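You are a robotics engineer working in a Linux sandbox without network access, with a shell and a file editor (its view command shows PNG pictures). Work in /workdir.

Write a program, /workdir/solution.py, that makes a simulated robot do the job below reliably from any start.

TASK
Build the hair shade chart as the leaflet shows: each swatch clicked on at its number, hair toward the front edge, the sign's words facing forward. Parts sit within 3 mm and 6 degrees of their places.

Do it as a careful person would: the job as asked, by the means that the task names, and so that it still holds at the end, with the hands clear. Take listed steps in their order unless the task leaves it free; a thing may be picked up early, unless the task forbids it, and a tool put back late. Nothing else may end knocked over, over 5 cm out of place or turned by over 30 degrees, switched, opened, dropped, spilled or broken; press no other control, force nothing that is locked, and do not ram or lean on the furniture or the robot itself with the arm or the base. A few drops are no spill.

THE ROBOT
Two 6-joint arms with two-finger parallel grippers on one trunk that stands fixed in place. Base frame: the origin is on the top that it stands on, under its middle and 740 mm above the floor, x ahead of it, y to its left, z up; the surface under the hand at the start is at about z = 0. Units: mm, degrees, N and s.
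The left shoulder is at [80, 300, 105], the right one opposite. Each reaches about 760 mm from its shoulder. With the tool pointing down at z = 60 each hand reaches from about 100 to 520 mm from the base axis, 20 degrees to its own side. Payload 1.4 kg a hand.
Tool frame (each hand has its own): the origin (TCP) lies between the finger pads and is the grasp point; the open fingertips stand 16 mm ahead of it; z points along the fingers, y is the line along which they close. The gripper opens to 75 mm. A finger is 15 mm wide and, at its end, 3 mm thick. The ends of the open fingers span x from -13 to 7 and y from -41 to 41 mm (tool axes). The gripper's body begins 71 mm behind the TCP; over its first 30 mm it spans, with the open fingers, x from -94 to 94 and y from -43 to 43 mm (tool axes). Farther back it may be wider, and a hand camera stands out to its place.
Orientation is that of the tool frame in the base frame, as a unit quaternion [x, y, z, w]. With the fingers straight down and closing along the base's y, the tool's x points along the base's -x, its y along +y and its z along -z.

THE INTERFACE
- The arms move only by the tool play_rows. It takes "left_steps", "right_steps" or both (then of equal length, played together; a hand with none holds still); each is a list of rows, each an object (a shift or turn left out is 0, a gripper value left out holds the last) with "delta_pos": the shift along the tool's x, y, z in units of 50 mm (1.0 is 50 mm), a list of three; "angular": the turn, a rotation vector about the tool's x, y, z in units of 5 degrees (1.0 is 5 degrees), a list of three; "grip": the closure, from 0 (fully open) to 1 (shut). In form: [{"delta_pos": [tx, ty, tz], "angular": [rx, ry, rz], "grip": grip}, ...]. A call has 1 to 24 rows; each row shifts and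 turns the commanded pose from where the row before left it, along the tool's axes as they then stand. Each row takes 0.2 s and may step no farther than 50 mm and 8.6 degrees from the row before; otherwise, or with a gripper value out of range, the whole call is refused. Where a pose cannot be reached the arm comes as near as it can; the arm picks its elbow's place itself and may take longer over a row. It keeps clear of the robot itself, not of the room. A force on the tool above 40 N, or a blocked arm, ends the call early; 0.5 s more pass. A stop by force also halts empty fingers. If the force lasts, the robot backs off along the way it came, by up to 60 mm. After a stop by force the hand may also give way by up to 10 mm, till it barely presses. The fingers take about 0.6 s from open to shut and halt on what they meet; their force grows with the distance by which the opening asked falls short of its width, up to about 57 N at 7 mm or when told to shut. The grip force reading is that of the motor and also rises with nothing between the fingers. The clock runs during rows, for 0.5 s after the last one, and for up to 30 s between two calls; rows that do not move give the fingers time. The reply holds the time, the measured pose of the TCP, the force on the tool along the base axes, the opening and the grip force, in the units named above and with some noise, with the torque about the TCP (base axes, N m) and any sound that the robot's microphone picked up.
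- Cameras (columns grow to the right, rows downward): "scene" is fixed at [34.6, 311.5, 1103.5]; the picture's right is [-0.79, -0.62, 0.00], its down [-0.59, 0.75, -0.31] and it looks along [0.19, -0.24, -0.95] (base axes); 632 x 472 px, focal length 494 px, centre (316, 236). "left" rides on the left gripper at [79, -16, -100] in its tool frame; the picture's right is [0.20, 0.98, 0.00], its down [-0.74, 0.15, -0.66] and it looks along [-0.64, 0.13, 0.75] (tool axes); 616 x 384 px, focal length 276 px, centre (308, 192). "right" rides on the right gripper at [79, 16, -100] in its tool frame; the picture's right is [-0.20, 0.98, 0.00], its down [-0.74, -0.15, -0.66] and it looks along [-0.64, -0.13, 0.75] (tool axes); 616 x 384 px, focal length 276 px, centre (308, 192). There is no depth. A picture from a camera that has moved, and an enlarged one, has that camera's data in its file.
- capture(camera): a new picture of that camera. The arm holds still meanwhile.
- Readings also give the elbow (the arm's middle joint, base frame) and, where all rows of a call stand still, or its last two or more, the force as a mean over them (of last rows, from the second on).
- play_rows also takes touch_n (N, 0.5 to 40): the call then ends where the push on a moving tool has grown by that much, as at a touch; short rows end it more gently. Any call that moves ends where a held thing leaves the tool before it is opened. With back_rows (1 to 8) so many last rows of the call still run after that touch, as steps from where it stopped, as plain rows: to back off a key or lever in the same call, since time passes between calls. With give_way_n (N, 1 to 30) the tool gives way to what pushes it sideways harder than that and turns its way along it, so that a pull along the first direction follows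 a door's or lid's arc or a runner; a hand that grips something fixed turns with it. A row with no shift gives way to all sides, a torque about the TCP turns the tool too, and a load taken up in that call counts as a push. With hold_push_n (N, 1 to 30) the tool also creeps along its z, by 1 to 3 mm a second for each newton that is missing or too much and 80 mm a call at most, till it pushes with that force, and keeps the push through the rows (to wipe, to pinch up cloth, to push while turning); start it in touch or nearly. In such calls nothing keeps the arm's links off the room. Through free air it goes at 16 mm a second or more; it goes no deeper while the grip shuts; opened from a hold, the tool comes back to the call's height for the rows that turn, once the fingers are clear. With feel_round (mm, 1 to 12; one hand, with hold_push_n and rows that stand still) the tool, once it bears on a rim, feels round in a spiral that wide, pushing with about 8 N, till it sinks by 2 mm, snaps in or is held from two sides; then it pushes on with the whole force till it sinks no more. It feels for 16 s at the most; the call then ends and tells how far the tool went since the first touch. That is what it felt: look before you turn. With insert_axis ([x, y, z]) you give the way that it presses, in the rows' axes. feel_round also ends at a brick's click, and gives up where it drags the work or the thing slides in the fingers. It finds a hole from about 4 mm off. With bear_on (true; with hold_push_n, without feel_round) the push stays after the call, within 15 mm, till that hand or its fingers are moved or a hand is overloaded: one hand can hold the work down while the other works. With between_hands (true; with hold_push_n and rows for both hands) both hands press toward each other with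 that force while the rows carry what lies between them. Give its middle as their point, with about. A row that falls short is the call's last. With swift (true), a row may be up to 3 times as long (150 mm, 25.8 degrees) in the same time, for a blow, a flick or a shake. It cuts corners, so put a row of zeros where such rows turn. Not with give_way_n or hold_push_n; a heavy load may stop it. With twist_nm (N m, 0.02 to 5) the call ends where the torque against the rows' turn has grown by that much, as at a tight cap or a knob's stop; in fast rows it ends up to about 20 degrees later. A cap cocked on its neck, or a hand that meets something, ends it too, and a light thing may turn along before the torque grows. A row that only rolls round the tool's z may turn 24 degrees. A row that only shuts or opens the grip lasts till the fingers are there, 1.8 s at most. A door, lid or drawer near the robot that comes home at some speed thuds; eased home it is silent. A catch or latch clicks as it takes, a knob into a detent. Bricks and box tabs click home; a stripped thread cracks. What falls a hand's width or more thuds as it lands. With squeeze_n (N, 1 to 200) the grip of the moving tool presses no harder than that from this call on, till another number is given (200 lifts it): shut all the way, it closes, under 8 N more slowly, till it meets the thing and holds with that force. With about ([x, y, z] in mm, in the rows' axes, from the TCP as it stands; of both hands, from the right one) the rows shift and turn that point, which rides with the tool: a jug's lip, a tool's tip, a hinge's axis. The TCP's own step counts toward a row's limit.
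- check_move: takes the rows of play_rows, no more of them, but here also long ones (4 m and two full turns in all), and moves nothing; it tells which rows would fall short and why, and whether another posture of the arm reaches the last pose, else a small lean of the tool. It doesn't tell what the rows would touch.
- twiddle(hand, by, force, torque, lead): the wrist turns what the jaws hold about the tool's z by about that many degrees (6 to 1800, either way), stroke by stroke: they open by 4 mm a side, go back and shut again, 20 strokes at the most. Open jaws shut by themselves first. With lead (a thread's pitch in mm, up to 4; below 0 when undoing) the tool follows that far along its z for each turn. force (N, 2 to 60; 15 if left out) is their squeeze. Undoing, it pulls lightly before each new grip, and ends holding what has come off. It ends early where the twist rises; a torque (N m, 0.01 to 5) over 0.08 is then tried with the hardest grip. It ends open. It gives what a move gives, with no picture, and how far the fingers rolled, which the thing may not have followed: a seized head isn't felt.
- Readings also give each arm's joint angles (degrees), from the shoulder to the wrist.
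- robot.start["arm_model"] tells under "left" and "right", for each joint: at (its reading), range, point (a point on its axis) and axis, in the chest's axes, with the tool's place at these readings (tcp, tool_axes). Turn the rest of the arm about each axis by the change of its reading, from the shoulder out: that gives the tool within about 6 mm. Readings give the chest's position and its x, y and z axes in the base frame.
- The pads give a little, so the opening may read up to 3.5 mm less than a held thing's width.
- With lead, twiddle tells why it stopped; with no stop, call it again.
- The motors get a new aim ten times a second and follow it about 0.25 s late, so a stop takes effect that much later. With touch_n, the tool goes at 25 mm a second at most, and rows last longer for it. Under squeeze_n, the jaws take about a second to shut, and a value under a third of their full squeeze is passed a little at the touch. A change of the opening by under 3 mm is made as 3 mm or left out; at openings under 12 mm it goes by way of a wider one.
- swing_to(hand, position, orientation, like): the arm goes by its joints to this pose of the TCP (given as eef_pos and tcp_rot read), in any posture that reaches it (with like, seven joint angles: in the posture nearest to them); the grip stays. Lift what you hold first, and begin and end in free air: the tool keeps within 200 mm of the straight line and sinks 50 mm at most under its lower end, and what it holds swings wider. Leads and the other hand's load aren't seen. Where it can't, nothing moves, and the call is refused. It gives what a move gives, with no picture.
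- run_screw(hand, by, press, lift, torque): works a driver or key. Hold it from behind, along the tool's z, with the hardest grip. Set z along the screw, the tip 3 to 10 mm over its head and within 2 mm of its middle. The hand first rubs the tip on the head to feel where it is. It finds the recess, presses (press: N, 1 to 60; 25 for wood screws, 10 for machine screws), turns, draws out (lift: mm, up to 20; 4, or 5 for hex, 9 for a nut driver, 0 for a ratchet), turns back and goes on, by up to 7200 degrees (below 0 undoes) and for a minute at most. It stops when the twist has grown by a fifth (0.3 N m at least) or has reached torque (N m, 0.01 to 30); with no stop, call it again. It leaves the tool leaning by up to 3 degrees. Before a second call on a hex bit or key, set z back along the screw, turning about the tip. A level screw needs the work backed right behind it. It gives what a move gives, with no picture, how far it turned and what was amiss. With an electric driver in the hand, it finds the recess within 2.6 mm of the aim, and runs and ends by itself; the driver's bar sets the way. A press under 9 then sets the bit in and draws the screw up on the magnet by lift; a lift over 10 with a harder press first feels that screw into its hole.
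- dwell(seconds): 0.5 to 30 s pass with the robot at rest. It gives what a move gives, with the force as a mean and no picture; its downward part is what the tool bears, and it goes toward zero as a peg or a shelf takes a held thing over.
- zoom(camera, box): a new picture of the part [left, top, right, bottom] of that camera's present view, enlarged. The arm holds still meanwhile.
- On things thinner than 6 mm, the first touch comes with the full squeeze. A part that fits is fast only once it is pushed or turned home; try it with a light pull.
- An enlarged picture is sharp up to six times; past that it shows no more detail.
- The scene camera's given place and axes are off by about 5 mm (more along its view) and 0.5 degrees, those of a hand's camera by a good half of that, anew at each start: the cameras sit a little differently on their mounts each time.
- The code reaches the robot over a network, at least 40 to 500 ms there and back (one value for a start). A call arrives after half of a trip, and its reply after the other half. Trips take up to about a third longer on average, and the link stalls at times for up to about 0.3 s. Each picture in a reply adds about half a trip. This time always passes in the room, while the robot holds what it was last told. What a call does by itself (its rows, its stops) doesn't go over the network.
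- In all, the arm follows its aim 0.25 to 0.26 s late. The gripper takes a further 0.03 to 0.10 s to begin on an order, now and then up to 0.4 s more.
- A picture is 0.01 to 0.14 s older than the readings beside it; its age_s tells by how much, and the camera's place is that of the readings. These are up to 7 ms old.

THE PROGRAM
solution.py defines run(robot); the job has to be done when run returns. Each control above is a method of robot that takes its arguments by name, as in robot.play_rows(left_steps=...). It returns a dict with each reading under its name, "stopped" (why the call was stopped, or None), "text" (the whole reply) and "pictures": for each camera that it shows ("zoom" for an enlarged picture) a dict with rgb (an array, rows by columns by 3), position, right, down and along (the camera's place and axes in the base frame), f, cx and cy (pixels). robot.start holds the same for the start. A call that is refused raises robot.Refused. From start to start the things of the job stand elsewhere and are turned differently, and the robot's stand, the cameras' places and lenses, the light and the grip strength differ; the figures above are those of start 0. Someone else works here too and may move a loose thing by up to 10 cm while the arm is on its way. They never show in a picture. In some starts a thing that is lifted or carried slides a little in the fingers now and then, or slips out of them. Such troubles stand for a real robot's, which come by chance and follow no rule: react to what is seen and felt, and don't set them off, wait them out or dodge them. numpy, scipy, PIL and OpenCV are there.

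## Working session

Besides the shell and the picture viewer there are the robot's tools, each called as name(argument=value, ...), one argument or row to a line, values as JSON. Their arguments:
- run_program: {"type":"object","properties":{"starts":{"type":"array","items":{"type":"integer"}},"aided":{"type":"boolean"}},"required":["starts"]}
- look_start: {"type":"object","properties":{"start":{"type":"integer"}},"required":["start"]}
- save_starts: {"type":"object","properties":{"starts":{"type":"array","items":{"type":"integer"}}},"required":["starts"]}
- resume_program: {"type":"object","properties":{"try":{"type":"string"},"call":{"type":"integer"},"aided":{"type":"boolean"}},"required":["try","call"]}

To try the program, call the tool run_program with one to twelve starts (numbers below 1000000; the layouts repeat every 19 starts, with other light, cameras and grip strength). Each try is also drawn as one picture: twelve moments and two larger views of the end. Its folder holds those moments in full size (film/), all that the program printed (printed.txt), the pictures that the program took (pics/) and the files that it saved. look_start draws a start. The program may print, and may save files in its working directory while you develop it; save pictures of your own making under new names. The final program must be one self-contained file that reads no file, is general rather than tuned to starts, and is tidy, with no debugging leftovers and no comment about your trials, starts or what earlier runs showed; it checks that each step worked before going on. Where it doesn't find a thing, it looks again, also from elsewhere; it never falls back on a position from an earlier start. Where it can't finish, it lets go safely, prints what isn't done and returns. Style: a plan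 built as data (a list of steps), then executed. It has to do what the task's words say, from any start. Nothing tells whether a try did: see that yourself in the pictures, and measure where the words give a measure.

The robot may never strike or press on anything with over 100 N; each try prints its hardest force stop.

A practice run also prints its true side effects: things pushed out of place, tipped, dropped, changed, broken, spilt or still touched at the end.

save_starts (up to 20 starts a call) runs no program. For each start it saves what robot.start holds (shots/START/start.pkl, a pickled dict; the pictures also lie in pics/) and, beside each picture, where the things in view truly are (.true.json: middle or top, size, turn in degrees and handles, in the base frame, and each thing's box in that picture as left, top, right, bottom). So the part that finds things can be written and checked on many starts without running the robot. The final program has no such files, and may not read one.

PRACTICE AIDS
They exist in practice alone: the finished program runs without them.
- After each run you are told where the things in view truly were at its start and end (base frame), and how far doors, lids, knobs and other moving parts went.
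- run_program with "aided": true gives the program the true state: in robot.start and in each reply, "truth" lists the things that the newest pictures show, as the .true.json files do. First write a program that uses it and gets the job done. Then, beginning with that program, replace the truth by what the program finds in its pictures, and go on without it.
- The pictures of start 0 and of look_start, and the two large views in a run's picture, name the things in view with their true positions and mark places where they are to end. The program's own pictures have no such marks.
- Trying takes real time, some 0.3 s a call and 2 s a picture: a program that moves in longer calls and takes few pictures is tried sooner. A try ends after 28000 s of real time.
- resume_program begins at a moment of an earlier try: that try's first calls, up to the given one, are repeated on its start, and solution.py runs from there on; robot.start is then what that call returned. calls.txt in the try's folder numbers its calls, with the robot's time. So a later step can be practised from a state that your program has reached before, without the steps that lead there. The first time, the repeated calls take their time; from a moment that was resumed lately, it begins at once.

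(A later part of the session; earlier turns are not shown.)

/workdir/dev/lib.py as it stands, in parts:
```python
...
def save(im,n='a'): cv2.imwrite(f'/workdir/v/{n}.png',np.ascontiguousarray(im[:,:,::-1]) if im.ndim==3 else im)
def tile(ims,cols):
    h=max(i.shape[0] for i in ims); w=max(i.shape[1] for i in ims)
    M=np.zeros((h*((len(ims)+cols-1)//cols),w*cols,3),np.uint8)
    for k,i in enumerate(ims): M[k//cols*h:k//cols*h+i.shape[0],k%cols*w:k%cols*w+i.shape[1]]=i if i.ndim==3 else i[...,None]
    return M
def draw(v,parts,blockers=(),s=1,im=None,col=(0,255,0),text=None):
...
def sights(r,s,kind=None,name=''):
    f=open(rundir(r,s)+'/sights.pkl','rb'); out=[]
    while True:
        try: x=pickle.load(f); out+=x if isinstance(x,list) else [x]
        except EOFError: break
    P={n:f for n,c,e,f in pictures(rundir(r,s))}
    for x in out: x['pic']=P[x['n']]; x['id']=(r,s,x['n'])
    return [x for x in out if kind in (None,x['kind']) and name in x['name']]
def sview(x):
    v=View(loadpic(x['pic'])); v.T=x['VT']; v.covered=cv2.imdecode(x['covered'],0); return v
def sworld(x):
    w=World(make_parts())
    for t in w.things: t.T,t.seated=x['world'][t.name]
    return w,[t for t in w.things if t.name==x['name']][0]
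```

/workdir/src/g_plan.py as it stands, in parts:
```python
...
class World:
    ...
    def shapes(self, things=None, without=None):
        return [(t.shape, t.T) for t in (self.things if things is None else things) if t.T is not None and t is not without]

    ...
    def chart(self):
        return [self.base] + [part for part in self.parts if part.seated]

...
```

```bash
cd /workdir; cat src/g_plan.py; cat dev/lib.py | head -150
```

```text
# ---------------------------------------------------------------- what is where, and how to move it

ROBOT = Shape([], soft=[block(0, 0, 116, 116, 0, 70), block(0, 0, 80, 80, 0, 1000)]
              + [block(60, y, *size) for y in (-300, 300) for size in ((86, 44, 0, 150), (66, 66, 0, 150), (44, 86, 0, 150), (80, 210, 0, 20))])
HOLDER = Shape([], soft=[block(0, y, 30, 16, 0, 14) for y in (-70, 70)])
GRIPPER = Shape([], soft=[(-32, 8, -25, 25, -11, 16), (-62, 13, -37, 37, -40, -11), (-94, 16, -45, 45, -71, -40),
                          (-96, 110, -60, 60, -260, -71)])
HOVER, STAND_OFF = 30, 70


class World:
    def __init__(self, parts):
        self.base, self.leaflet, self.trays = Base("base"), Leaflet("leaflet"), [Tray("left tray"), Tray("right tray")]
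        self.parts, self.things = parts, [self.base, *self.trays, self.leaflet, *parts]
        self.holder = []

    def shapes(self, things=None, without=None):
        return [(t.shape, t.T) for t in (self.things if things is None else things) if t.T is not None and t is not without]

    def loose(self):
        return [part for part in self.parts if not part.seated]

    def doubtful(self):
        return [thing for thing in self.trays + self.loose() if thing.evidence < 0]

    def chart(self):
        return [self.base] + [part for part in self.parts if part.seated]

    def untangle(self):
        """Of two parts that seem to take up the same room, dismisses the less certain."""
        for weak, strong in itertools.combinations(sorted(self.loose(), key=lambda part: part.evidence), 2):
            if len(self.shapes([weak, strong])) == 2 and max(weak.share_within(strong), strong.share_within(weak)) > 0.15:
                weak.dismiss()

    def floor(self):
        return Relief(self.shapes(self.trays + self.chart()) + self.holder * bool(self.parts[-1].blunders))

    def relief(self, *without):
        return Relief(self.shapes([thing for thing in self.things if thing not in without]) + [(ROBOT, np.eye(4))] + self.holder)

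    def seat(self, thing):
        return self.base.T @ thing.seat

    def in_place(self, thing):
        return thing.T is not None and (np.abs(to_twist(inv(self.seat(thing)) @ thing.T)) < (5.5, 5.5, 4, 7, 7, 7)).all()

    def way_in(self, thing):
        """The poses that a part passes on its way to its seat, from where it first hovers."""
        poses = self.base.T @ np.concatenate([[thing.entry.start]] + [leg for leg, _ in thing.entry.legs])
        return [shift(-1 - thing.entry.in_front, 0, 10) @ poses[0], *poses]


class Grips:
    """Ways to hold a thing: the tool's poses in its frame, the widths between the fingers and what each costs."""

    def __init__(self, thing, skew):
        rows, askew = [], turned_about(PINCH, Rx(skew)) @ shift(z=-0.16 * abs(skew))
        for (point, axis, width, cost), sign, angle in itertools.product(thing.pinches, (1, -1), np.arange(0, 360, thing.grip_step)):
            y = sign * np.eye(3)[axis]
            z = rotv(y * np.radians(angle)) @ np.eye(3)[axis - 1]
            R = np.c_[np.cross(y, z), y, z]
            rows.append((pose(R, point - R @ PINCH) @ askew, width, cost + (skew / 9) ** 2))
        self.poses, self.widths, self.costs = map(np.array, zip(*rows))

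    def rate(self, arm, T, others, relief):
        """What it costs an arm to hold the thing at a pose, and to reach some others, in each way; infinite where it can't."""
        cost = np.full(len(self.poses), np.inf)
        tools = T @ self.poses
        ok = np.flatnonzero((tools[:, 2, 2] < -0.3) & (np.abs(tools[:, 2, 1]) < 0.6))
        near = np.clip(arm.chain.ik(pose(Ry(-15) @ DOWN, T[:3, 3])), *arm.chain.limits.T)
        q = arm.correction.readings(np.array([T, *others])[:, None] @ self.poses[ok], near)
        room, bend = arm.chain.room(q).min(0), q[..., 2].min(0) + arm.chain.kink
        strain = 0.08 * np.maximum(0, 8 - room) + np.maximum(0, 3 - bend / 12) ** 2
        ok, q, strain = ok[room > 2], q[0, room > 2], strain[room > 2]
        if not len(ok):
            return cost
        tools = tools[ok]
        fingers = finger_points(2) + np.multiply.outer(self.widths[ok] / 2, np.sign(finger_points(2)) * (0, 1, 0))
        fingers[:, 1::2, 1] += 3.5 * np.sign(fingers[:, 1::2, 1])
        fingers, body = app(tools, fingers), app(tools, BODY)
        tight, close, wide = (relief.clearance(fingers, margin) for margin in (1, 4, 10))
        shanks = fingers[:, finger_points(2)[:, 2] < -15]
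        brushing = sum(fee * (relief.clearance(shanks, margin) < 3) for margin, fee in ((4, 2), (9, 1.4)))
        barely, above = (relief.clearance(body, margin) for margin in (1, 10))
        lever = norm((arm.chain.joints(q)[:, 2] - app(tools, PINCH[None])[:, 0])[:, :2])
        level_gaze = np.maximum(0, (tools @ arm.mount)[:, 2, 2] + 0.35)
        value = (self.costs[ok] + 1.5 * level_gaze + strain + (lever / 190) ** 2 + 0.02 * np.maximum(0, q[:, 0] - 70)
                 + 0.25 * (close < 0) + 0.1 * (wide < 0) + brushing + 0.02 * np.clip(20 - above, 0, 20) + 4 * (above < 7))
        cost[ok] = np.where((tight > 0) & (barely > 4), value, np.inf)
        return cost


# Taking a thing with one arm and grip, and setting it down at a target, which is its seat if the move is final.
# If the target is in the air, the other hand then takes over with a move of its own.
Move = collections.namedtuple("Move", "cost thing arm grip width target final then", defaults=[None])


class Handling:
    """What it costs to take a thing, and to hold it elsewhere, with each arm and grip."""

    def __init__(self, world, arms, thing, ignoring=()):
        self.arms, self.thing, self.relief = arms, thing, world.relief(thing, *ignoring)
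        self.skewed, self.seat = [Grips(thing, skew) for skew in thing.skews], world.seat(thing)
        corners = app(thing.T, thing.shape.corners)
        unsunk = shift(z=max(0, self.relief.under(corners).min() - corners[:, 2].min())) @ thing.T
        takings = np.array([self.rate(unsunk, skew=k) for k in range(len(self.skewed))])
        self.taking, self.best_skew = takings.min(0), takings.argmin(0)
        self.seating = self.rate(self.seat, world.way_in(thing))
        self.hindrance = min(self.taking.min(), 10) + min(self.seating.min(), 10)
        for blunder in thing.blunders:
            alike = (self.skewed[0].poses[:, :3, :3] * blunder.grip[:3, :3]).sum((1, 2)) > 2.95
            self.taking += np.concatenate([(arm is blunder.arm) * (0.2 + 0.5 * alike) for arm in arms])

    def rate(self, T, others=None, skew=0):
        return np.concatenate([self.skewed[skew].rate(arm, T, others or [shift(z=HOVER) @ T], self.relief) for arm in self.arms])

    def resting(self, places):
        return np.array([self.rate(T) for T in places]).reshape(len(places), len(self.taking))

    def cheapest(self, targets, costs):
        """The best move, if there is any, to one of some targets, given what each arm and grip cost from there on."""
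        costs = self.taking + costs
        if not np.isfinite(costs).any():
            return None
        row, column = np.unravel_index(costs.argmin(), costs.shape)
        grips = self.skewed[self.best_skew[column]]
        hand, k = divmod(column, len(grips.poses))
        return Move(costs.min(), self.thing, self.arms[hand], grips.poses[k], grips.widths[k], targets[row], targets[row] is self.seat)


def headroom(thing, T, tool):
    """How far a tool at a thing must rise for its fingers to pass over it."""
    return max(HOVER, app(T, thing.shape.corners)[:, 2].max() - app(tool, PINCH)[2] + 16)


def resting_places(thing, rests, relief, middle):
    """Free, level poses, well within the table's ends, at which a thing can be set down to be taken anew, with their costs."""
    spots = grid(np.arange(110, 520, 12), np.arange(-520, 620, 12))
    level = relief.under(spots)
    anchors = np.r_[grid([130, 330], [-440, -170, 330, 480]), [(140, -40), (140, 70), (230, -140), (330, -300), thing.T[:2, 3]]]
    places, fees = [], []
    for stance, yaw in itertools.product(rests, range(0, 360, 20)):
        T = pose(Rz(yaw) @ stance)
        T[:3, 3] = -np.r_[app(T, thing.middle)[:2], app(T, thing.shape.corners)[:, 2].min()]
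        size = thing.shape.hi - thing.shape.lo
        foot = app(T, grid(*(np.linspace(lo, lo + s, int(s / 16) + 2) for lo, s in zip(thing.shape.lo, size))))
        foot = spots[:, None] + foot[foot[:, 2] < 0.1, :2]
        free = ((relief.under(foot) == level[:, None]) & (relief.under(foot, 10) == level[:, None])).all(1) & (level < 8)
        free &= (np.abs(foot[..., 1] - middle[1]) < 510).all(1)
        roomy = (relief.under(foot, 18) == level[:, None]).all(1)
        if free.any():
            for k in np.unique((norm(spots - anchors[:, None]) + 1e6 * ~free + 40 * ~roomy).argmin(1)):
                places.append(shift(*spots[k], level[k]) @ T)
                fees.append(thing.rest_fee + 0.1 * ~roomy[k] + 0.1 * (level[k] == 0) + norm(spots[k] - thing.T[:2, 3]) / 3000)
    return places, np.reshape(fees, (-1, 1))


def passing_move(ways):
    """A move that holds a thing out for the other hand, which comes from the side and takes it as its seat asks."""
    grips, moves = ways.skewed[0], []
    for (taker, seating), rank in itertools.product(zip(ways.arms, np.split(ways.seating, 2)), range(0, 32, 4)):
        k, side = seating.argsort()[rank], taker.chain.side
        then = Move(seating[k], ways.thing, taker, grips.poses[k], grips.widths[k], ways.seat, True)
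        tools = [pose(Rz(side * yaw) @ Ry(pitch) @ Rz(roll), (300, side * y, 150))
                 for y, yaw, pitch, roll in itertools.product((0, 60), (45, 65, 85), (110, 125), (90, -90))]
        places = [tool @ inv(then.grip) for tool in tools if taker.chain.room(taker.angles(tool @ shift(z=-STAND_OFF))) > 6]
        apart = np.array([GRIPPER.distance(P).min() for P in app(inv(then.grip) @ grips.poses, np.vstack([finger_points(75), BODY]))])
        crowding = np.concatenate([np.where((apart > 18) & (arm is not taker), 20 / np.maximum(apart, 1), np.inf) for arm in ways.arms])
        move = ways.cheapest(places, ways.resting(places) + crowding + then.cost)
        moves += [move._replace(then=then)] if move else []
    return min(moves, key=lambda move: move.cost, default=None)


def onward_move(world, arms, thing):
    """The first move of the cheapest way to a thing's seat, by way of resting places if need be."""
    ways = Handling(world, arms, thing)
    best = ways.cheapest([ways.seat], ways.seating[None])
    for rests, patience in (thing.rests[:1], 0.2), (thing.rests, 1.8):
        if best and best.cost < ways.taking.min() + thing.rest_fee + patience:
            break
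        places, fees = resting_places(thing, rests, ways.relief, world.base.T[:3, 3])
        there, from_grip = ways.resting(places), ways.seating
        for _ in range(4):
            from_place = fees + (there + from_grip).min(1, keepdims=True)
            from_grip = np.minimum(from_grip, (there + from_place).min(0, initial=np.inf))
        best = ways.cheapest([ways.seat, *places], np.vstack([ways.seating, there + from_place]))
    return best or passing_move(ways)


def clearing_move(world, arms, thing):
    """If loose parts are much in a thing's way, a move that sets aside the one that is most to blame."""
    def spot(part):
        return app(part.T, part.middle)

    def hindrance(ignoring):
        return Handling(world, arms, thing, ignoring).hindrance

    loose = [part for part in world.loose() if part.T is not None]
    near = [part for part in loose if part.small and part is not thing and not world.in_place(part)
            and norm(spot(part) - [spot(thing), world.seat(thing)[:3, 3]]).min() < 140]
    if not near or hindrance([]) < hindrance(near) + 1.3:
        return None
    for part in sorted(near, key=lambda part: hindrance([part]) - hindrance([other for other in near if other is not part]))[:2]:
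        ways = Handling(world, arms, part)
        places, fees = resting_places(part, part.rests[:2], ways.relief, world.base.T[:3, 3])
        others = np.array([spot(other) for other in loose + [thing] * 2 if other is not part])
        crowding = [[2 * np.maximum(0, 1 - norm(others - app(T, part.middle)) / 150).sum()] for T in places]
        move = ways.cheapest(places, ways.resting(places) + fees + np.reshape(crowding, fees.shape))
        if move and ways.taking.min() < hindrance([]) - hindrance(near) + 0.5:
            return move
    return None


def route(arm, goal, relief, width):
    """Joint angles to pass through, so that the hand and its load stay above everything on the way."""
    points = np.vstack([finger_points(arm.width), finger_points(width), BODY])
    if arm.held:
        points = np.vstack([points] + [app(arm.hold, coat(box, 0, 14)[:, :3]) for box in arm.held.shape.boxes])
    ends, (stand, offsets, rest) = np.array([arm.aim - arm.droop, goal]), arm.correction.errors(goal)

    def lack(start, end, margin, wanted):
        poses = stand @ arm.chain.fk(np.linspace(start, end, 40) + offsets) @ rest
        return max(0, (wanted - relief.clearance(app(poses, points), margin)).max())

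    def raised(height):
        upright = arm.chain.ik(shift(z=height) @ arm.chain.fk(ends))
        return np.where(arm.chain.room(upright)[:, None] > 2, upright, ends - height / 7 * np.eye(6)[1])

    options = [ends, *map(raised, (15, 30, 50, 75, 110))]
    options += [ends + tuck * (REST - ends) * (0, 1, 1, 1, 1, 0) - rise * np.eye(6)[1] for tuck in (0.4, 1) for rise in (5, 15, 25)]
    arch = 13 * np.minimum(1, 0.3 + 3 * np.sin(np.linspace(0, np.pi, 40)))
    faults = [lack(ends[0], up, 5, 0) + lack(up, over, 10, arch) + lack(over, goal, 5, 0) for up, over in options]
    best = np.argmin(faults + 0.3 * np.arange(len(options)))
    if best > 5 or faults[best] > 2: note("   ROUTE", arm.held and arm.held.name, best, np.array(faults), arm.chain.fk(ends)[:, :3, 3].ravel())  #D
    return [*options[best], goal]
import glob, json, pickle, time, sys, os
for _f in sorted(glob.glob('/workdir/src/*.py')): exec(compile(open(_f).read(),_f,'exec'))
exec(open('/workdir/dev/wrap.py').read())
def note(*a): print(*a)
_snap=snap
def snap(*a): pass
def called(*a): pass
def make_parts(): return [p for s in make_plan() for p in s.parts]
def record(*a): pass
def loadpic(f):
    f=f[:-4] if f.endswith('.png') else f
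    p=json.load(open(f+'.json')); p={k:np.array(v) if isinstance(v,list) else v for k,v in p.items()}
    p['rgb']=cv2.imread(f+'.png')[:,:,::-1].copy(); return p
def save(im,n='a'): cv2.imwrite(f'/workdir/v/{n}.png',np.ascontiguousarray(im[:,:,::-1]) if im.ndim==3 else im)
def tile(ims,cols):
    h=max(i.shape[0] for i in ims); w=max(i.shape[1] for i in ims)
    M=np.zeros((h*((len(ims)+cols-1)//cols),w*cols,3),np.uint8)
    for k,i in enumerate(ims): M[k//cols*h:k//cols*h+i.shape[0],k%cols*w:k%cols*w+i.shape[1]]=i if i.ndim==3 else i[...,None]
    return M
def draw(v,parts,blockers=(),s=1,im=None,col=(0,255,0),text=None):
    if im is None:
        im=v.rgb.copy(); im[v.covered>0]=im[v.covered>0]//2+np.array([40,0,0],np.uint8)
        im=cv2.resize(im,None,fx=s,fy=s,interpolation=cv2.INTER_CUBIC if s>1 else cv2.INTER_AREA)
    if parts:
        P,D=v.outline(parts,blockers); uv=v.project(P)
        for u in uv[v.shows(uv)]: cv2.circle(im,tuple(int(x) for x in np.rint(((u+.5)*s-.5)*16)),12,col,-1,cv2.LINE_AA,4)
    if text: cv2.putText(im,text,(3,12),0,.45,(255,255,0))
    return im
def rect(v,F,xr,yr,s):
    X,Y=np.meshgrid(np.arange(xr[1],xr[0],-1/s),np.arange(yr[1],yr[0],-1/s),indexing='ij')
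    return v.colours(v.project(app(F,np.stack([X,Y,0*X],-1)))).astype(np.uint8)
def runpics(run):
    """(call, name, kw, readings, picture file) for each picture of a run that saved log.pkl"""
    d=glob.glob(f'/workdir/runs/{run:03d}_*')[0]
    log=pickle.load(open(d+'/log.pkl','rb'))
    fs=sorted([f for f in glob.glob(d+'/pics/*.png') if not os.path.basename(f).startswith('000_')],key=lambda f:int(os.path.basename(f).split('_')[0]))
    out=[];last=None
    for n,name,kw,e in log:
        if 'left_eef_pos' in e: last=e
        if name in('capture','zoom') and len(out)<len(fs): out.append((n,name,kw,last,fs[len(out)]))
    return out,log
def readT(e,h): return pose(Rotation.from_quat(e[h+'_tcp_rot']).as_matrix(),e[h+'_eef_pos'])

def coverfingers(v,T,w):
    for s in(-1,1):
        P=np.array([(9,0,17),(-6,0,17),(9,4,17),(-6,4,17),(14,0,-65),(-65,0,-65),(18,26,-65),(-65,26,-65)],float)
        P[:,1]=s*(P[:,1]+w/2); v.cover(app(T,P),3*v.f/130)
    v.cover(app(T,grid([-94,5],[-60,60],[-66,-80])),5)
def mosaic(s):
    fs=sorted(glob.glob(f'/workdir/runs/006_start{s}/pics/*zoom.png'))
    return stitch(loadpic(sorted(glob.glob(f'/workdir/runs/006_start{s}/pics/*scene.png'))[-1]),[loadpic(f) for f in fs],3)
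SV=[0,1,2,6,7,9,12,14,16,17]
def truth(s):
    T={}
    for cam in ['scene','left','right']:
        for t in json.load(open(f'/workdir/shots/{s%19}/pics/000_{cam}.true.json'))['things']: T[(t['name'],tuple(t['centre']))]=t
    return list(T.values())
def calls(d):
    f=open(d+'/log.pkl','rb'); out=[]
    while True:
        try: out.append(pickle.load(f))
        except EOFError: return out
def pictures(d):
    fs=sorted(glob.glob(d+'/my/*.png'))
    out=[];last=None
    for n,name,kw,e in calls(d):
        if 'left_eef_pos' in e: last=e
        if name in('capture','zoom') and len(out)<len(fs): out.append((n,kw['camera'],last,fs[len(out)]))
    return out
def rundir(r,s): return '/workdir/runs/%03d_start%d'%(r,s)
class Replay:
    """Gives the recorded pictures in their order; a move sets the readings to those of the next picture."""
    class Refused(Exception): pass
    def __init__(s,d,start,after=0):
        s.pics=[p for p in pictures(d) if p[0]>after]; s.start=pickle.load(open(d+'/start.pkl','rb')); s.n=0; s.moved=True
        if '021_' in d:
            k={}; out=[]
            for p in s.pics:
                if 'zoom' not in p[3]: k[p[1]]=k.get(p[1],0)+1
                if k[p[1]]<6: out.append(p)
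            s.pics=out
    def __getattr__(s,name):
        def f(**kw):
            if name not in('capture','zoom'):
                while s.pics and 'zoom' in s.pics[0][3]: s.pics.pop(0)
                s.moved=True; return s.pics[0][2] if s.pics else s.e
            if name=='capture' and not s.moved: return dict(text='',pictures={kw['camera']:loadpic(s.file)})
            s.moved=False
            if name=='zoom' and not (s.pics and 'zoom' in s.pics[0][3]): return dict(text='',pictures={'zoom':loadpic(s.file)})
            s.n,c,s.e,file=s.pics.pop(0); s.file=file; assert c==kw['camera'],(s.n,c,kw)
            return dict(text='',pictures={'zoom' if name=='zoom' else c:loadpic(file)})
        return f
SURVEYS=[(21,s) for s in (20, 330033, 110011, 550055, 27, 69, 80, 87, 86, 47, 2, 16)]
OLD=[(16,s) for s in (20,330033,110011,23,550055,69,48,6006,8008,37,33,36)]+[(12,s) for s in (27,19,21,24,25,26)]+[(10,2)]
def alltruth(s):
    T={}
    for k in os.listdir('/workdir/shots'):
        if int(k)%19==s%19:
            for cam in ['scene','left','right']:
                for t in json.load(open(f'/workdir/shots/{k}/pics/000_{cam}.true.json'))['things']: T[(t['name'],tuple(np.round(np.array(t['centre'])/4)))]=t
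    return list(T.values())
def errors(w,s):
    """rigid offset of the world from the truth, and each thing's remaining error"""
    tr=alltruth(s); ts=[t for t in [w.base]+w.parts if t.T is not None]
    C=np.array([app(t.T,(t.shape.lo+t.shape.hi)/2 if not isinstance(t,Swatch) else (-19.3,0,8.5)) for t in ts]); key=lambda t:type(t).__name__.lower() if not isinstance(t,Sign) else 'chart sign'
    cand=[np.array([x['centre'] for x in tr if key(t) in x['name']]) for t in ts]
    M=shift(*(cand[0][0]-C[0])[:2])
    for _ in range(3):
        D=np.array([c[norm(c-p).argmin()] for c,p in zip(cand,app(M,C))]); ok=norm(D-app(M,C))<25
        a,b=C[ok]-C[ok].mean(0),D[ok]-D[ok].mean(0); R=Rz(np.degrees(np.angle(((b[:,0]+1j*b[:,1])*(a[:,0]-1j*a[:,1])).sum())))
        M=pose(R,(D[ok].mean(0)-R@C[ok].mean(0))*(1,1,0))
    w.M=M; return np.r_[(C[0]-app(M,C[0]))[:2],-yaw_of(M)],{t.name:e for t,e in zip(ts,app(M,C)-D)}
def sights(r,s,kind=None,name=''):
    f=open(rundir(r,s)+'/sights.pkl','rb'); out=[]
    while True:
        try: x=pickle.load(f); out+=x if isinstance(x,list) else [x]
        except EOFError: break
    P={n:f for n,c,e,f in pictures(rundir(r,s))}
    for x in out: x['pic']=P[x['n']]; x['id']=(r,s,x['n'])
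    return [x for x in out if kind in (None,x['kind']) and name in x['name']]
def sview(x):
    v=View(loadpic(x['pic'])); v.T=x['VT']; v.covered=cv2.imdecode(x['covered'],0); return v
def sworld(x):
    w=World(make_parts())
    for t in w.things: t.T,t.seated=x['world'][t.name]
    return w,[t for t in w.things if t.name==x['name']][0]
```

```bash
cd /workdir; grep -n "natural strip\|SETBACK\|confirm natural\| chart" runs/033_start448335/out.txt | head -60; cat dev/downs.py; ls runs/033_start448335 | head -30
```

```text
21:14 16   hunt natural strip [229.73 369.44 5.9 ] 0 0 [0.52 0.7 0. 0.12]
68:37 114   review natural strip [-0.21 0.07 -0. -0. -0. 0.05] [0.46 0.72 0. 0.64] [229.73 369.44 5.9 ]
73:39 118   review natural strip [0.09 0.05 0. 0. 0. 0.09] [0.44 0.76 0. 0.59] [229.73 369.44 5.9 ]
76:39 118 == CHECKPOINT natural strip real 264 cpu 79 rss 369
79:42 127   lying natural strip [-0.07 -0.14 -0.32 0.01 0.12 0.15] [0.38 0.87 0. ]
83:47 140   in hand natural strip [-0.76 0.28 0.24 -0.21 -0.31 -0.1 ] [0.45 0.8 0. ]
86:49 144   in hand natural strip [-0.7 0.3 0.18 -0.19 -0.34 -0.12] [0.45 0.8 0. ]
95:54 158   in hand natural strip [-0.64 0.21 -0.35 0.11 -1.06 0.02] [0.46 0.8 0. ]
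102:58 168   in hand natural strip [-0.61 0.21 -0.48 0.14 -0.74 -0.04] [0.46 0.78 0. ]
109:62 180   in hand natural strip [-0.56 0.19 -0.69 0.24 0.08 -0.04] [0.43 0.76 0. ]
114:65 188   in hand natural strip [-0.55 0.17 -0.79 0.27 0.75 -0.07] [0.45 0.77 0. ]
119:68 196   in hand natural strip [-0.54 0.16 -0.82 0.36 1.25 -0.06] [0.45 0.78 0. ]
124:71 205   in hand natural strip [-0.54 0.19 -0.79 0.33 1.84 -0.07] [0.46 0.79 0. ]
129:74 213   in hand natural strip [-0.46 0.18 -0.88 0.37 2.46 -0. ] [0.45 0.78 0. ]
134:76 220 SETBACK it does not go in
136:96 252   chart [-0.02 -0. 0. 0. -0. -0.01] 0.6 923 [-0.02 -0. 0. 0. -0. -0.01] 0.6
139:96 252   confirm natural strip [-0.05 -0.29 -0. -0. 0. -0.39] [0.53 0.69 0. ]
157:98 269 == CHECKPOINT natural strip real 457 cpu 88 rss 400
160:101 275   lying natural strip [-0.25 -0.76 -0.35 -0.01 -0.26 -0.26] [0.35 0.84 0. ]
164:106 288   in hand natural strip [ 0.49 0.25 0.08 -0.08 -0.15 -0.08] [0.45 0.79 0. ]
167:108 292   in hand natural strip [ 0.56 0.27 -0.03 -0.1 -0.18 -0.09] [0.46 0.8 0. ]
174:112 303   in hand natural strip [ 0.63 0.19 -0.47 0.18 0.66 -0.1 ] [0.44 0.78 0. ]
183:117 316   in hand natural strip [ 0.67 0.17 -0.73 0.29 1.33 -0.07] [0.46 0.78 0. ]
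188:120 325   in hand natural strip [ 0.71 0.16 -0.82 0.36 1.9 -0.07] [0.44 0.77 0. ]
195:124 335   in hand natural strip [ 0.75 0.16 -0.93 0.42 2.75 -0.05] [0.46 0.75 0. ]
202:128 346   in hand natural strip [ 0.76 0.16 -1.03 0.44 2.53 0.18] [0.42 0.74 0. ]
207:131 354   in hand natural strip [ 0.77 0.12 -1.11 0.58 3.33 0.11] [0.45 0.76 0. ]
212:134 363   in hand natural strip [ 0.88 0.13 -1.26 0.65 3.96 0.07] [0.44 0.75 0. ]
215:135 367 SETBACK it does not go in
217:156 400   chart [ 0.02 -0.01 0. 0. 0. 0.01] 0.6 923 [ 0.02 -0.01 0. 0. 0. 0.01] 0.6
220:156 400   confirm natural strip [ 0.69 0.81 -0. -0. 0. -0.5 ] [0.52 0.69 0. ]
238:158 417 == CHECKPOINT natural strip real 655 cpu 96 rss 400
241:161 423   lying natural strip [ 0.16 -0.29 -0.15 -0.2 0.07 -0.3 ] [0.38 0.79 0. ]
245:166 436   in hand natural strip [ 0.56 0.43 -0.19 0.13 -0.11 -0.21] [0.41 0.78 0. ]
248:168 440   in hand natural strip [ 0.54 0.41 -0.15 0.16 -0.12 -0.19] [0.4 0.77 0. ]
255:172 450   in hand natural strip [ 0.59 0.27 -0.75 0.44 0.52 -0.22] [0.41 0.76 0. ]
264:177 463   in hand natural strip [ 0.59 0.23 -0.77 0.54 1.42 -0.17] [0.37 0.74 0. ]
269:180 471   in hand natural strip [ 0.69 0.24 -0.76 0.54 2.41 -0.2 ] [0.4 0.75 0. ]
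274:183 478   in hand natural strip [ 0.56 0.16 0.06 0.76 3.2 -0.41] [0.39 0.76 0. ]
278:187 487   lying natural strip [-0.7 0.06 -0.46 -0.23 0.06 -0.1 ] [0.41 0.79 0. ]
279:187 487   RESULT natural strip [-0.7 0.08 -0.46 -0.23 0.07 -0.1 ]
316:230 572   chart [ 0.22 0.24 -0. -0. 0. -0.01] 0.63 2032 [ 0.22 0.24 -0. -0. 0. -0.01] 0.63
317:230 572   confirm natural strip [-0.84 -0.28 -0. -0. 0. -0.07] [0.58 0.75 0. ]
439:321 791   chart [ 0.24 0.08 -0. -0. 0. -0.02] 0.69 2255 [ 0.24 0.08 -0. -0. 0. -0.01] 0.69
440:321 791   confirm natural strip [ 0.01 0.22 -0. -0. 0. -0.05] [0.17 0.76 0. ]
460:323 808 == CHECKPOINT natural strip real 1310 cpu 123 rss 411
463:326 815   lying natural strip [ 0.27 -0.98 0.31 -0.03 0.1 -0.14] [0.2 0.81 0. ]
464:340 833   chart [-0. -0. -0. -0. 0. -0.01] 0.69 2255 [-0.01 -0. -0. -0. 0. -0.01] 0.69
465:340 833   confirm natural strip [ 0. 0.23 -0. -0. 0. -0.05] [0.17 0.76 0. ]
580:426 1040   chart [ 0.04 0.01 -0. -0. 0. -0.05] 0.71 2485 [ 0.04 0.01 -0. -0. 0. -0.05] 0.71
581:426 1040   confirm natural strip [-0.05 0.28 -0. -0. 0. 0. ] [0.17 0.76 0. ]
696:518 1258   chart [-0.13 -0.47 -0. -0. 0. 0.23] 0.72 2755 [-0.13 -0.47 -0. -0. 0. 0.23] 0.72
697:518 1258   confirm natural strip [ 0.08 0.48 -0. -0. 0. -0.23] [0.17 0.76 0. ]
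759:575 1401   chart [-0.01 -0.01 -0. -0. 0. -0.06] 0.72 2971 [-0.01 -0.01 -0. -0. 0. -0.06] 0.72
760:575 1401   confirm natural strip [ 0.08 0.55 -0. -0. 0. -0.17] [0.17 0.76 0. ]
797:611 1498   chart [-0.1 0.03 -0. -0. 0. 0.05] 0.71 3040 [-0.1 0.03 -0. -0. 0. 0.05] 0.71
798:611 1498   confirm natural strip [ 0.16 0.45 -0. -0. 0. -0.21] [0.16 0.76 0. ]
import re,sys,glob
for d in sorted(sum((glob.glob('/workdir/runs/%s_*'%a) for a in sys.argv[1:]),[])):
    try: L=open(d+'/out.txt').read().splitlines()
    except: continue
    print('==',d)
    cur=None
    for l in L:
        if ' move ' in l: mv=re.sub(r'.*move (\w+).*grip (\[.*?\]).*',r'\1 \2',l); hs=[]
        if 'in hand' in l:
            m=re.search(r'in hand (.*?) \[(.*?)\] \[(.*?)\]',l); name=m.group(1); v=[float(x) for x in m.group(2).split()]; hs.append('(%.1f %.1f %.1f|%.2f)'%(v[0],v[2],v[4],float(m.group(3).split()[1])))
        if 'slid?' in l or 'SLID' in l: hs.append(l.split(None,2)[2])
        if 'DOWN' in l:
            print(l.split()[0],name,mv,' '.join(hs),'->',re.search(r'\[\[.*?\]\]',l).group(0)); hs=[]
c0039.pkl
c0098.pkl
c0158.pkl
c0187.pkl
c0202.pkl
c0232.pkl
c0256.pkl
c0276.pkl
c0292.pkl
c0323.pkl
c0342.pkl
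c0362.pkl
c0380.pkl
c0396.pkl
c0428.pkl
c0445.pkl
c0456.pkl
c0474.pkl
c0489.pkl
c0520.pkl
c0531.pkl
c0547.pkl
c0577.pkl
c0613.pkl
calls.txt
film
film.png
log.pkl
my
out.txt
```

```bash
cd /workdir; sed -n 76,134p runs/033_start448335/out.txt | cut -c1-220; sed -n 238,280p runs/033_start448335/out.txt | cut -c1-220; cat dev/cl.py
```

```text
39 118 == CHECKPOINT natural strip real 264 cpu 79 rss 369
39 118  move left 0.01 True  [400.92 40.25 16. ] 2 0 grip [ 0. -0.13 -0.99] [32.1 0. 12.5]
42 127   look left False [ 0.37 -2.59 0.69 0.93 0.03 0.2 ] sigma [3.57 3.82 2.84 0.81 0.79 0.69] 0.73 1014
42 127   lying natural strip [-0.07 -0.14 -0.32 0.01 0.12 0.15] [0.38 0.87 0. ]
43 132    settle [-0.21 -0.9 0.19 0.35 -0.17 -0.01] [ 0.06 -0.18 0.12 -0.34 0.06 0.1 ] [0. 0. 0. 0. 0. 0.]
44 133   width 15.4
47 140   look left True [-3.23 -1.76 -1.45 -0.2 -0.72 0.37] sigma [2.54 2.45 2.27 0.53 0.53 0.52] 0.6 146
47 140   in hand natural strip [-0.76 0.28 0.24 -0.21 -0.31 -0.1 ] [0.45 0.8 0. ]
48 144    settle [ 0.66 -1.16 3.85 0.3 0.32 0.02] [-0.11 -0.21 -0.53 0.33 -0.08 -0.04] [ 0.02 -0.06 0.04 -0.16 0.02 0.04]
49 144   look left True [-0.49 0.35 0.47 0.02 -0.27 0.08] sigma [1.93 1.46 1.59 0.43 0.46 0.42] 0.56 150
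49 144   in hand natural strip [-0.7 0.3 0.18 -0.19 -0.34 -0.12] [0.45 0.8 0. ]
49 144   aim [[-2.18 0.05 -3.86] [-1.61 0.07 -3.1 ]]
50 148    settle [-1.48 0.58 0.51 0. -0.2 0.15] [-0.06 -0.24 0.37 0. 0.16 0.08] [-0.02 -0.14 -0.27 -0.01 -0. 0.02]
50 148   aim [[ 0.34 -1.51 0.07] [ 0.9 -1.5 -0.7 ]]
51 150    settle [-0.68 0.9 -0.22 -0.01 -0.2 -0.01] [ 0.06 -0.18 0.4 -0.09 0.16 0.04] [-0.04 -0.22 -0.09 -0.01 0.05 0.05]
51 150   aim [[ 0.95 -0.71 0.69] [ 0.9 -0.71 -0.08]]
52 154   DOWN [[-1.67 1.26 8.41] [-0.5 1.28 6.31]] [-0.5 1.8 1.6]
53 158    settle [ 1.55 -0.28 2.54 0.21 0.21 -0.2 ] [ 0.09 -0.11 -0.44 0.24 -0.02 -0.07] [-0.01 -0.28 0.12 -0.04 0.11 0.06]
54 158   look left True [-0.87 0.23 0.57 -0.03 -0.13 0.15] sigma [1.73 1.35 1.47 0.4 0.44 0.39] 0.57 148
54 158   in hand natural strip [-0.64 0.21 -0.35 0.11 -1.06 0.02] [0.46 0.8 0. ]
54 158   aim [[-0.43 1.8 -0.65] [-0.62 1.78 -2.93]]
55 161    settle [-0.01 -0.53 1.73 0.25 0.38 -0.03] [-0.12 -0.47 0.42 -0.36 -0.15 -0.1 ] [ 0.02 -0.32 -0.12 0.04 0.1 0.04]
55 161   aim [[-0.63 -0.07 -2.3 ] [-0.62 -0.08 -0.86]]
56 165   DOWN [[-0.11 0.46 11.77] [ 0.09 0.46 10.23]] [-0.8 0.9 3.4]
57 168    settle [-0.29 -0.83 1.42 0.01 -0.04 -0.08] [-0.09 0.14 -0.56 0.44 0.03 -0.17] [-0.02 -0.59 0.1 -0.13 0.05 0. ]
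58 168   look left True [-0.73 0.16 0.33 -0.12 -0.3 0.09] sigma [1.59 1.28 1.4 0.37 0.42 0.36] 0.56 139
58 168   in hand natural strip [-0.61 0.21 -0.48 0.14 -0.74 -0.04] [0.46 0.78 0. ]
58 168   aim [[-0.65 -0.27 -2.18] [-1.02 -0.29 -0.41]]
59 172    settle [-0.93 0.34 -1.38 -0.07 -0.11 0.07] [-0.04 -0.06 0.45 -0.26 0.04 0.02] [-0.05 -0.54 -0.24 0.11 0.06 -0.06]
59 172   aim [[ 0.27 -0.76 1.64] [ 0.51 -0.75 1.22]]
60 176   DOWN [[ 1.3 -0.45 11.91] [ 0.91 -0.48 9.23]] [-1. -0.3 3.8]
61 180    settle [-0.61 -0.44 -0.75 -0.07 0.05 0.07] [-0.12 0.06 0.08 -0.1 -0.09 -0.05] [-0.07 -0.56 0.02 0.01 0.07 -0.05]
62 180   look left True [-0.43 0.1 0.29 -0.12 -0.28 0.09] sigma [1.48 1.22 1.33 0.35 0.4 0.34] 0.59 144
62 180   in hand natural strip [-0.56 0.19 -0.69 0.24 0.08 -0.04] [0.43 0.76 0. ]
62 180   aim [[-0.56 -0.33 -0.64] [-0.28 -0.35 2.73]]
63 184   DOWN [[-1.93 -1.12 11.78] [-1.42 -1.11 9.68]] [-0.5 -0.1 4.1]
64 188    settle [ 0.24 0.39 -1.65 -0.28 0.05 0.11] [-0. 0.25 -0.08 0.02 -0.21 0.09] [-0.11 -0.54 0.04 -0.03 0.04 -0.07]
65 188   look left True [-0.73 0.47 0.16 -0.01 -0.13 0.1 ] sigma [1.43 1.2 1.29 0.34 0.39 0.33] 0.57 146
65 188   in hand natural strip [-0.55 0.17 -0.79 0.27 0.75 -0.07] [0.45 0.77 0. ]
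65 188   aim [[0.07 1. 0.18] [0.13 0.99 2.49]]
66 193   DOWN [[-0.1 1.23 11.3 ] [-0.36 1.22 9.78]] [-0.1 0.7 4.4]
67 196    settle [-0.59 -0.37 -0.67 0.16 -0.02 -0.05] [-0.03 -0.16 0.46 -0.41 0.11 -0.07] [-0.11 -0.45 0.02 -0.02 -0.03 -0.03]
68 196   look left True [ 0.13 -0.59 0.63 0.02 -0.13 0.04] sigma [1.39 1.17 1.28 0.34 0.38 0.33] 0.6 136
68 196   in hand natural strip [-0.54 0.16 -0.82 0.36 1.25 -0.06] [0.45 0.78 0. ]
68 196   aim [[ 0.49 -0.98 0.55] [ 0.62 -0.98 2.44]]
69 201   DOWN [[ 0.5 -2.22 12.14] [ 0.45 -2.23 10.09]] [-1.9 -0.3 3.5]
70 205    settle [ 0.41 0.39 0.63 -0.11 -0.18 0.13] [ 0.08 0.23 -0.54 0.5 0.09 0.18] [-0.12 -0.51 0.27 -0.23 0.01 -0.06]
71 205   look left True [-0.32 0.13 0.68 -0.36 -0.34 0.04] sigma [1.37 1.17 1.26 0.33 0.37 0.32] 0.61 139
71 205   in hand natural strip [-0.54 0.19 -0.79 0.33 1.84 -0.07] [0.46 0.79 0. ]
71 205   aim [[-0.61 0.98 -1.7 ] [-0.03 0.98 0.68]]
72 209   DOWN [[ 2.57 -0.02 12.1 ] [ 2.98 -0.01 10.89]] [ 1. -0.6 5.5]
73 213    settle [ 0.61 -0.59 0.16 0.06 0.29 -0.25] [-0.05 -0.08 0.07 -0.21 -0.2 -0.27] [-0.09 -0.43 -0.05 0.05 0.04 0.01]
74 213   look left True [-0.78 -0.15 0.59 -0.42 -0.12 0.18] sigma [1.35 1.19 1.24 0.32 0.36 0.32] 0.65 126
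74 213   in hand natural strip [-0.46 0.18 -0.88 0.37 2.46 -0. ] [0.45 0.78 0. ]
74 213   aim [[ 0.09 1.17 -1.47] [-1.03 1.11 1.25]]
75 217    settle [-0.22 -0.72 0.29 0.09 0.05 0.1 ] [-0.08 0.01 -0.08 -0.03 0. 0.03] [-0.11 -0.46 -0.03 -0.02 -0.03 -0.1 ]
75 217   aim [[-0.96 -0.2 -0.31] [-0.53 -0.19 -0.11]]
76 220   DOWN [[-3.5 -0.39 12.72] [-2.87 -0.39 10.27]] [ 1.5 -0.2 6.4]
76 220 SETBACK it does not go in
158 417 == CHECKPOINT natural strip real 655 cpu 96 rss 400
158 417  move left 1.19 True  [400.92 40.25 16. ] 2 0 grip [ 0. -0.38 -0.92] [ 32.1 -52. 12.5]
161 423   look left False [-1.19 -0.69 -0.12 0.28 0.1 -0.1 ] sigma [1.48 1.52 1.38 0.37 0.35 0.37] 0.64 2246
161 423   lying natural strip [ 0.16 -0.29 -0.15 -0.2 0.07 -0.3 ] [0.38 0.79 0. ]
162 428    settle [-0.45 -0.48 0.33 0.16 -0.06 0.06] [-0.09 -0.03 -0.02 -0.1 0.03 0.03] [0. 0. 0. 0. 0. 0.]
163 430   width 15.6
166 436   look left True [-0.99 -0.44 0.35 0.35 -0.09 0.1 ] sigma [1.66 1.52 1.5 0.36 0.38 0.36] 0.58 146
166 436   in hand natural strip [ 0.56 0.43 -0.19 0.13 -0.11 -0.21] [0.41 0.78 0. ]
167 440    settle [ 1.87 -1.32 3.73 0.32 0.24 -0.18] [-0.07 -0.2 -0.56 0.36 0. -0.12] [-0.03 -0.01 -0.01 -0.04 0.01 0.01]
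168 440   look left True [ 1.25 1.56 1.39 0.16 0.04 -0.01] sigma [1.47 1.29 1.34 0.34 0.37 0.34] 0.63 119
168 440   in hand natural strip [ 0.54 0.41 -0.15 0.16 -0.12 -0.19] [0.4 0.77 0. ]
168 440   aim [[-2.98 -0.82 -2.46] [-2.54 -0.81 -1.99]]
169 444    settle [ 1.28 0.04 2.77 0.32 0.21 -0.21] [ 0.03 -0.51 0.23 -0.13 0.06 -0.05] [-0.06 -0.08 -0.35 0.14 0.01 -0.03]
169 444   aim [[-0.03 0.16 -3.04] [-0.28 0.15 -2.24]]
170 448   DOWN [[-0.03 -0.38 12.36] [-0.85 -0.42 10.07]] [ 1. -0.3 4.9]
171 450    settle [ 1.06 -0.71 2.04 0.12 0.11 0.01] [-0.04 -0.02 -0.46 0.32 -0.02 0.02] [-0.04 -0.37 -0.27 0.1 0.03 -0.05]
172 450   look left True [ 0.94 1.22 0.45 0.18 -0.07 -0.06] sigma [1.36 1.19 1.26 0.33 0.36 0.33] 0.62 114
172 450   in hand natural strip [ 0.59 0.27 -0.75 0.44 0.52 -0.22] [0.41 0.76 0. ]
172 450   aim [[-1.32 0.29 -2.75] [-0.6 0.29 0.42]]
173 454    settle [-0.9 0.66 0.56 0.05 0.15 0.14] [-0.1 -0.44 0.75 -0.42 -0.1 0.09] [-0.06 -0.38 -0.52 0.24 0.02 -0.04]
173 454   aim [[ 0.53 -0.88 -0.32] [ 1.08 -0.87 0.27]]
174 457    settle [-0.63 0.35 -0.06 0.02 -0.01 -0.02] [-0.02 -0.18 0.37 -0.2 0.02 -0.03] [-0.09 -0.62 -0.04 0.02 -0.01 -0.01]
174 457   aim [[ 0.36 -0.55 0.34] [ 0.34 -0.55 0.29]]
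175 461   DOWN [[-0.52 -0.67 12.85] [-0.58 -0.7 9.68]] [-0.9 -0.3 4.4]
176 463    settle [-0.21 -0.24 0.64 0.02 -0.01 -0.02] [-0.05 -0.04 -0.05 0.09 0.01 -0.07] [-0.1 -0.68 0.15 -0.05 -0.01 -0.02]
177 463   look left True [ 0.88 1.36 0.6 0.05 -0.03 0.03] sigma [1.3 1.16 1.23 0.32 0.35 0.32] 0.64 113
177 463   in hand natural strip [ 0.59 0.23 -0.77 0.54 1.42 -0.17] [0.37 0.74 0. ]
177 463   aim [[-0.83 -0.33 -0.9 ] [-0.58 -0.35 2.35]]
178 468   DOWN [[ 0.94 -2.65 14.06] [ 0.85 -2.68 10.62]] [0. 1.2 4.6]
179 471    settle [ 0.87 -0.28 0.4 -0.03 0.06 -0.1 ] [ 0.02 0.11 -0.34 0.2 -0.06 -0.07] [-0.12 -0.69 0.13 -0.01 -0. -0.04]
180 471   look left True [ 0.55 0.77 0.13 0.08 -0.05 0.06] sigma [1.3 1.16 1.22 0.33 0.36 0.32] 0.69 119
180 471   in hand natural strip [ 0.69 0.24 -0.76 0.54 2.41 -0.2 ] [0.4 0.75 0. ]
180 471   aim [[ 0.17 0.82 -2.19] [-0.47 0.76 1.88]]
181 476   DOWN [[-0.64 -1.7 13.87] [-1.33 -1.76 9.98]] [-1.1 0.5 3.9]
182 478    settle [-0.29 -0.17 -1.53 -0.04 -0.11 -0.05] [ 0.05 0.22 -0.04 -0.09 0.07 -0.03] [-0.11 -0.65 -0.03 0.06 -0.03 -0.07]
183 478   look left True [ 0.23 0.22 0.15 0.09 -0.08 0.09] sigma [1.28 1.15 1.21 0.32 0.35 0.32] 0.69 120
183 478   in hand natural strip [ 0.56 0.16 0.06 0.76 3.2 -0.41] [0.39 0.76 0. ]
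183 478   aim [[ 0.28 0.14 0.25] [-0.48 0.1 2.91]]
184 483   DOWN [[-0.4 1. 0.25] [-1.63 0.96 -0.84]] [-1.3 0.7 -0.5]
187 487   look left True [ 1.95 1.69 -0.39 0.54 0.05 -0.45] sigma [1.24 1.13 1.19 0.32 0.35 0.31] 0.65 200
187 487   lying natural strip [-0.7 0.06 -0.46 -0.23 0.06 -0.1 ] [0.41 0.79 0. ]
187 487   RESULT natural strip [-0.7 0.08 -0.46 -0.23 0.07 -0.1 ]
187 487 == CHECKPOINT warm strip real 781 cpu 99 rss 400
exec(open('/workdir/dev/lib.py').read())
d=rundir(int(sys.argv[1]),int(sys.argv[2])); h=sys.argv[3]
L=calls(d); C={n:e for n,_,_,e in L}; A={n:(nm,a) for n,nm,a,e in L}
o='left' if h=='right' else 'right'
for n in map(int,sys.argv[4:]):
    print('==',n,A[n][0],[(k,len(v)) for k,v in A[n][1].items()]); print(' | '.join(l for l in C[n]['text'].split('\n') if not l.startswith((o,'chest'))))
```

```bash
cd /workdir; ls runs/033_start448335/s00{49,54}* runs/033_start448335/s01{68,83,87}*; cat dev/m.py; cat > /tmp/a.py <<'E'
exec(open('/workdir/dev/lib.py').read())
ims=[]
for x in sights(33,448335,name='natural'):
    if x['n'] in (49,168,183,187):
        v=sview(x); w,t=sworld(x)
        ims.append(draw(v,w.shapes(w.chart()),s=1.5,text=str(x['n'])))
save(tile(ims,2))
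E
python3 /tmp/a.py
```

```text
runs/033_start448335/s0049_held.jpg
runs/033_start448335/s0054_held.jpg
runs/033_start448335/s0168_held.jpg
runs/033_start448335/s0183_held.jpg
runs/033_start448335/s0187_lying.jpg
import sys,cv2,numpy as np
fs=sys.argv[2:]; cols=int(sys.argv[1])
ims=[cv2.imread(f) for f in fs]
for f,i in zip(fs,ims): cv2.putText(i,f.split('/')[-1][:-4],(3,14),0,.5,(0,0,255),1)
h=max(i.shape[0] for i in ims); w=max(i.shape[1] for i in ims)
M=np.zeros((h*((len(ims)+cols-1)//cols),w*cols,3),np.uint8)
for k,i in enumerate(ims): M[k//cols*h:k//cols*h+i.shape[0],k%cols*w:k%cols*w+i.shape[1]]=i
cv2.imwrite('/workdir/v/a.jpg',M,[1,92])
```

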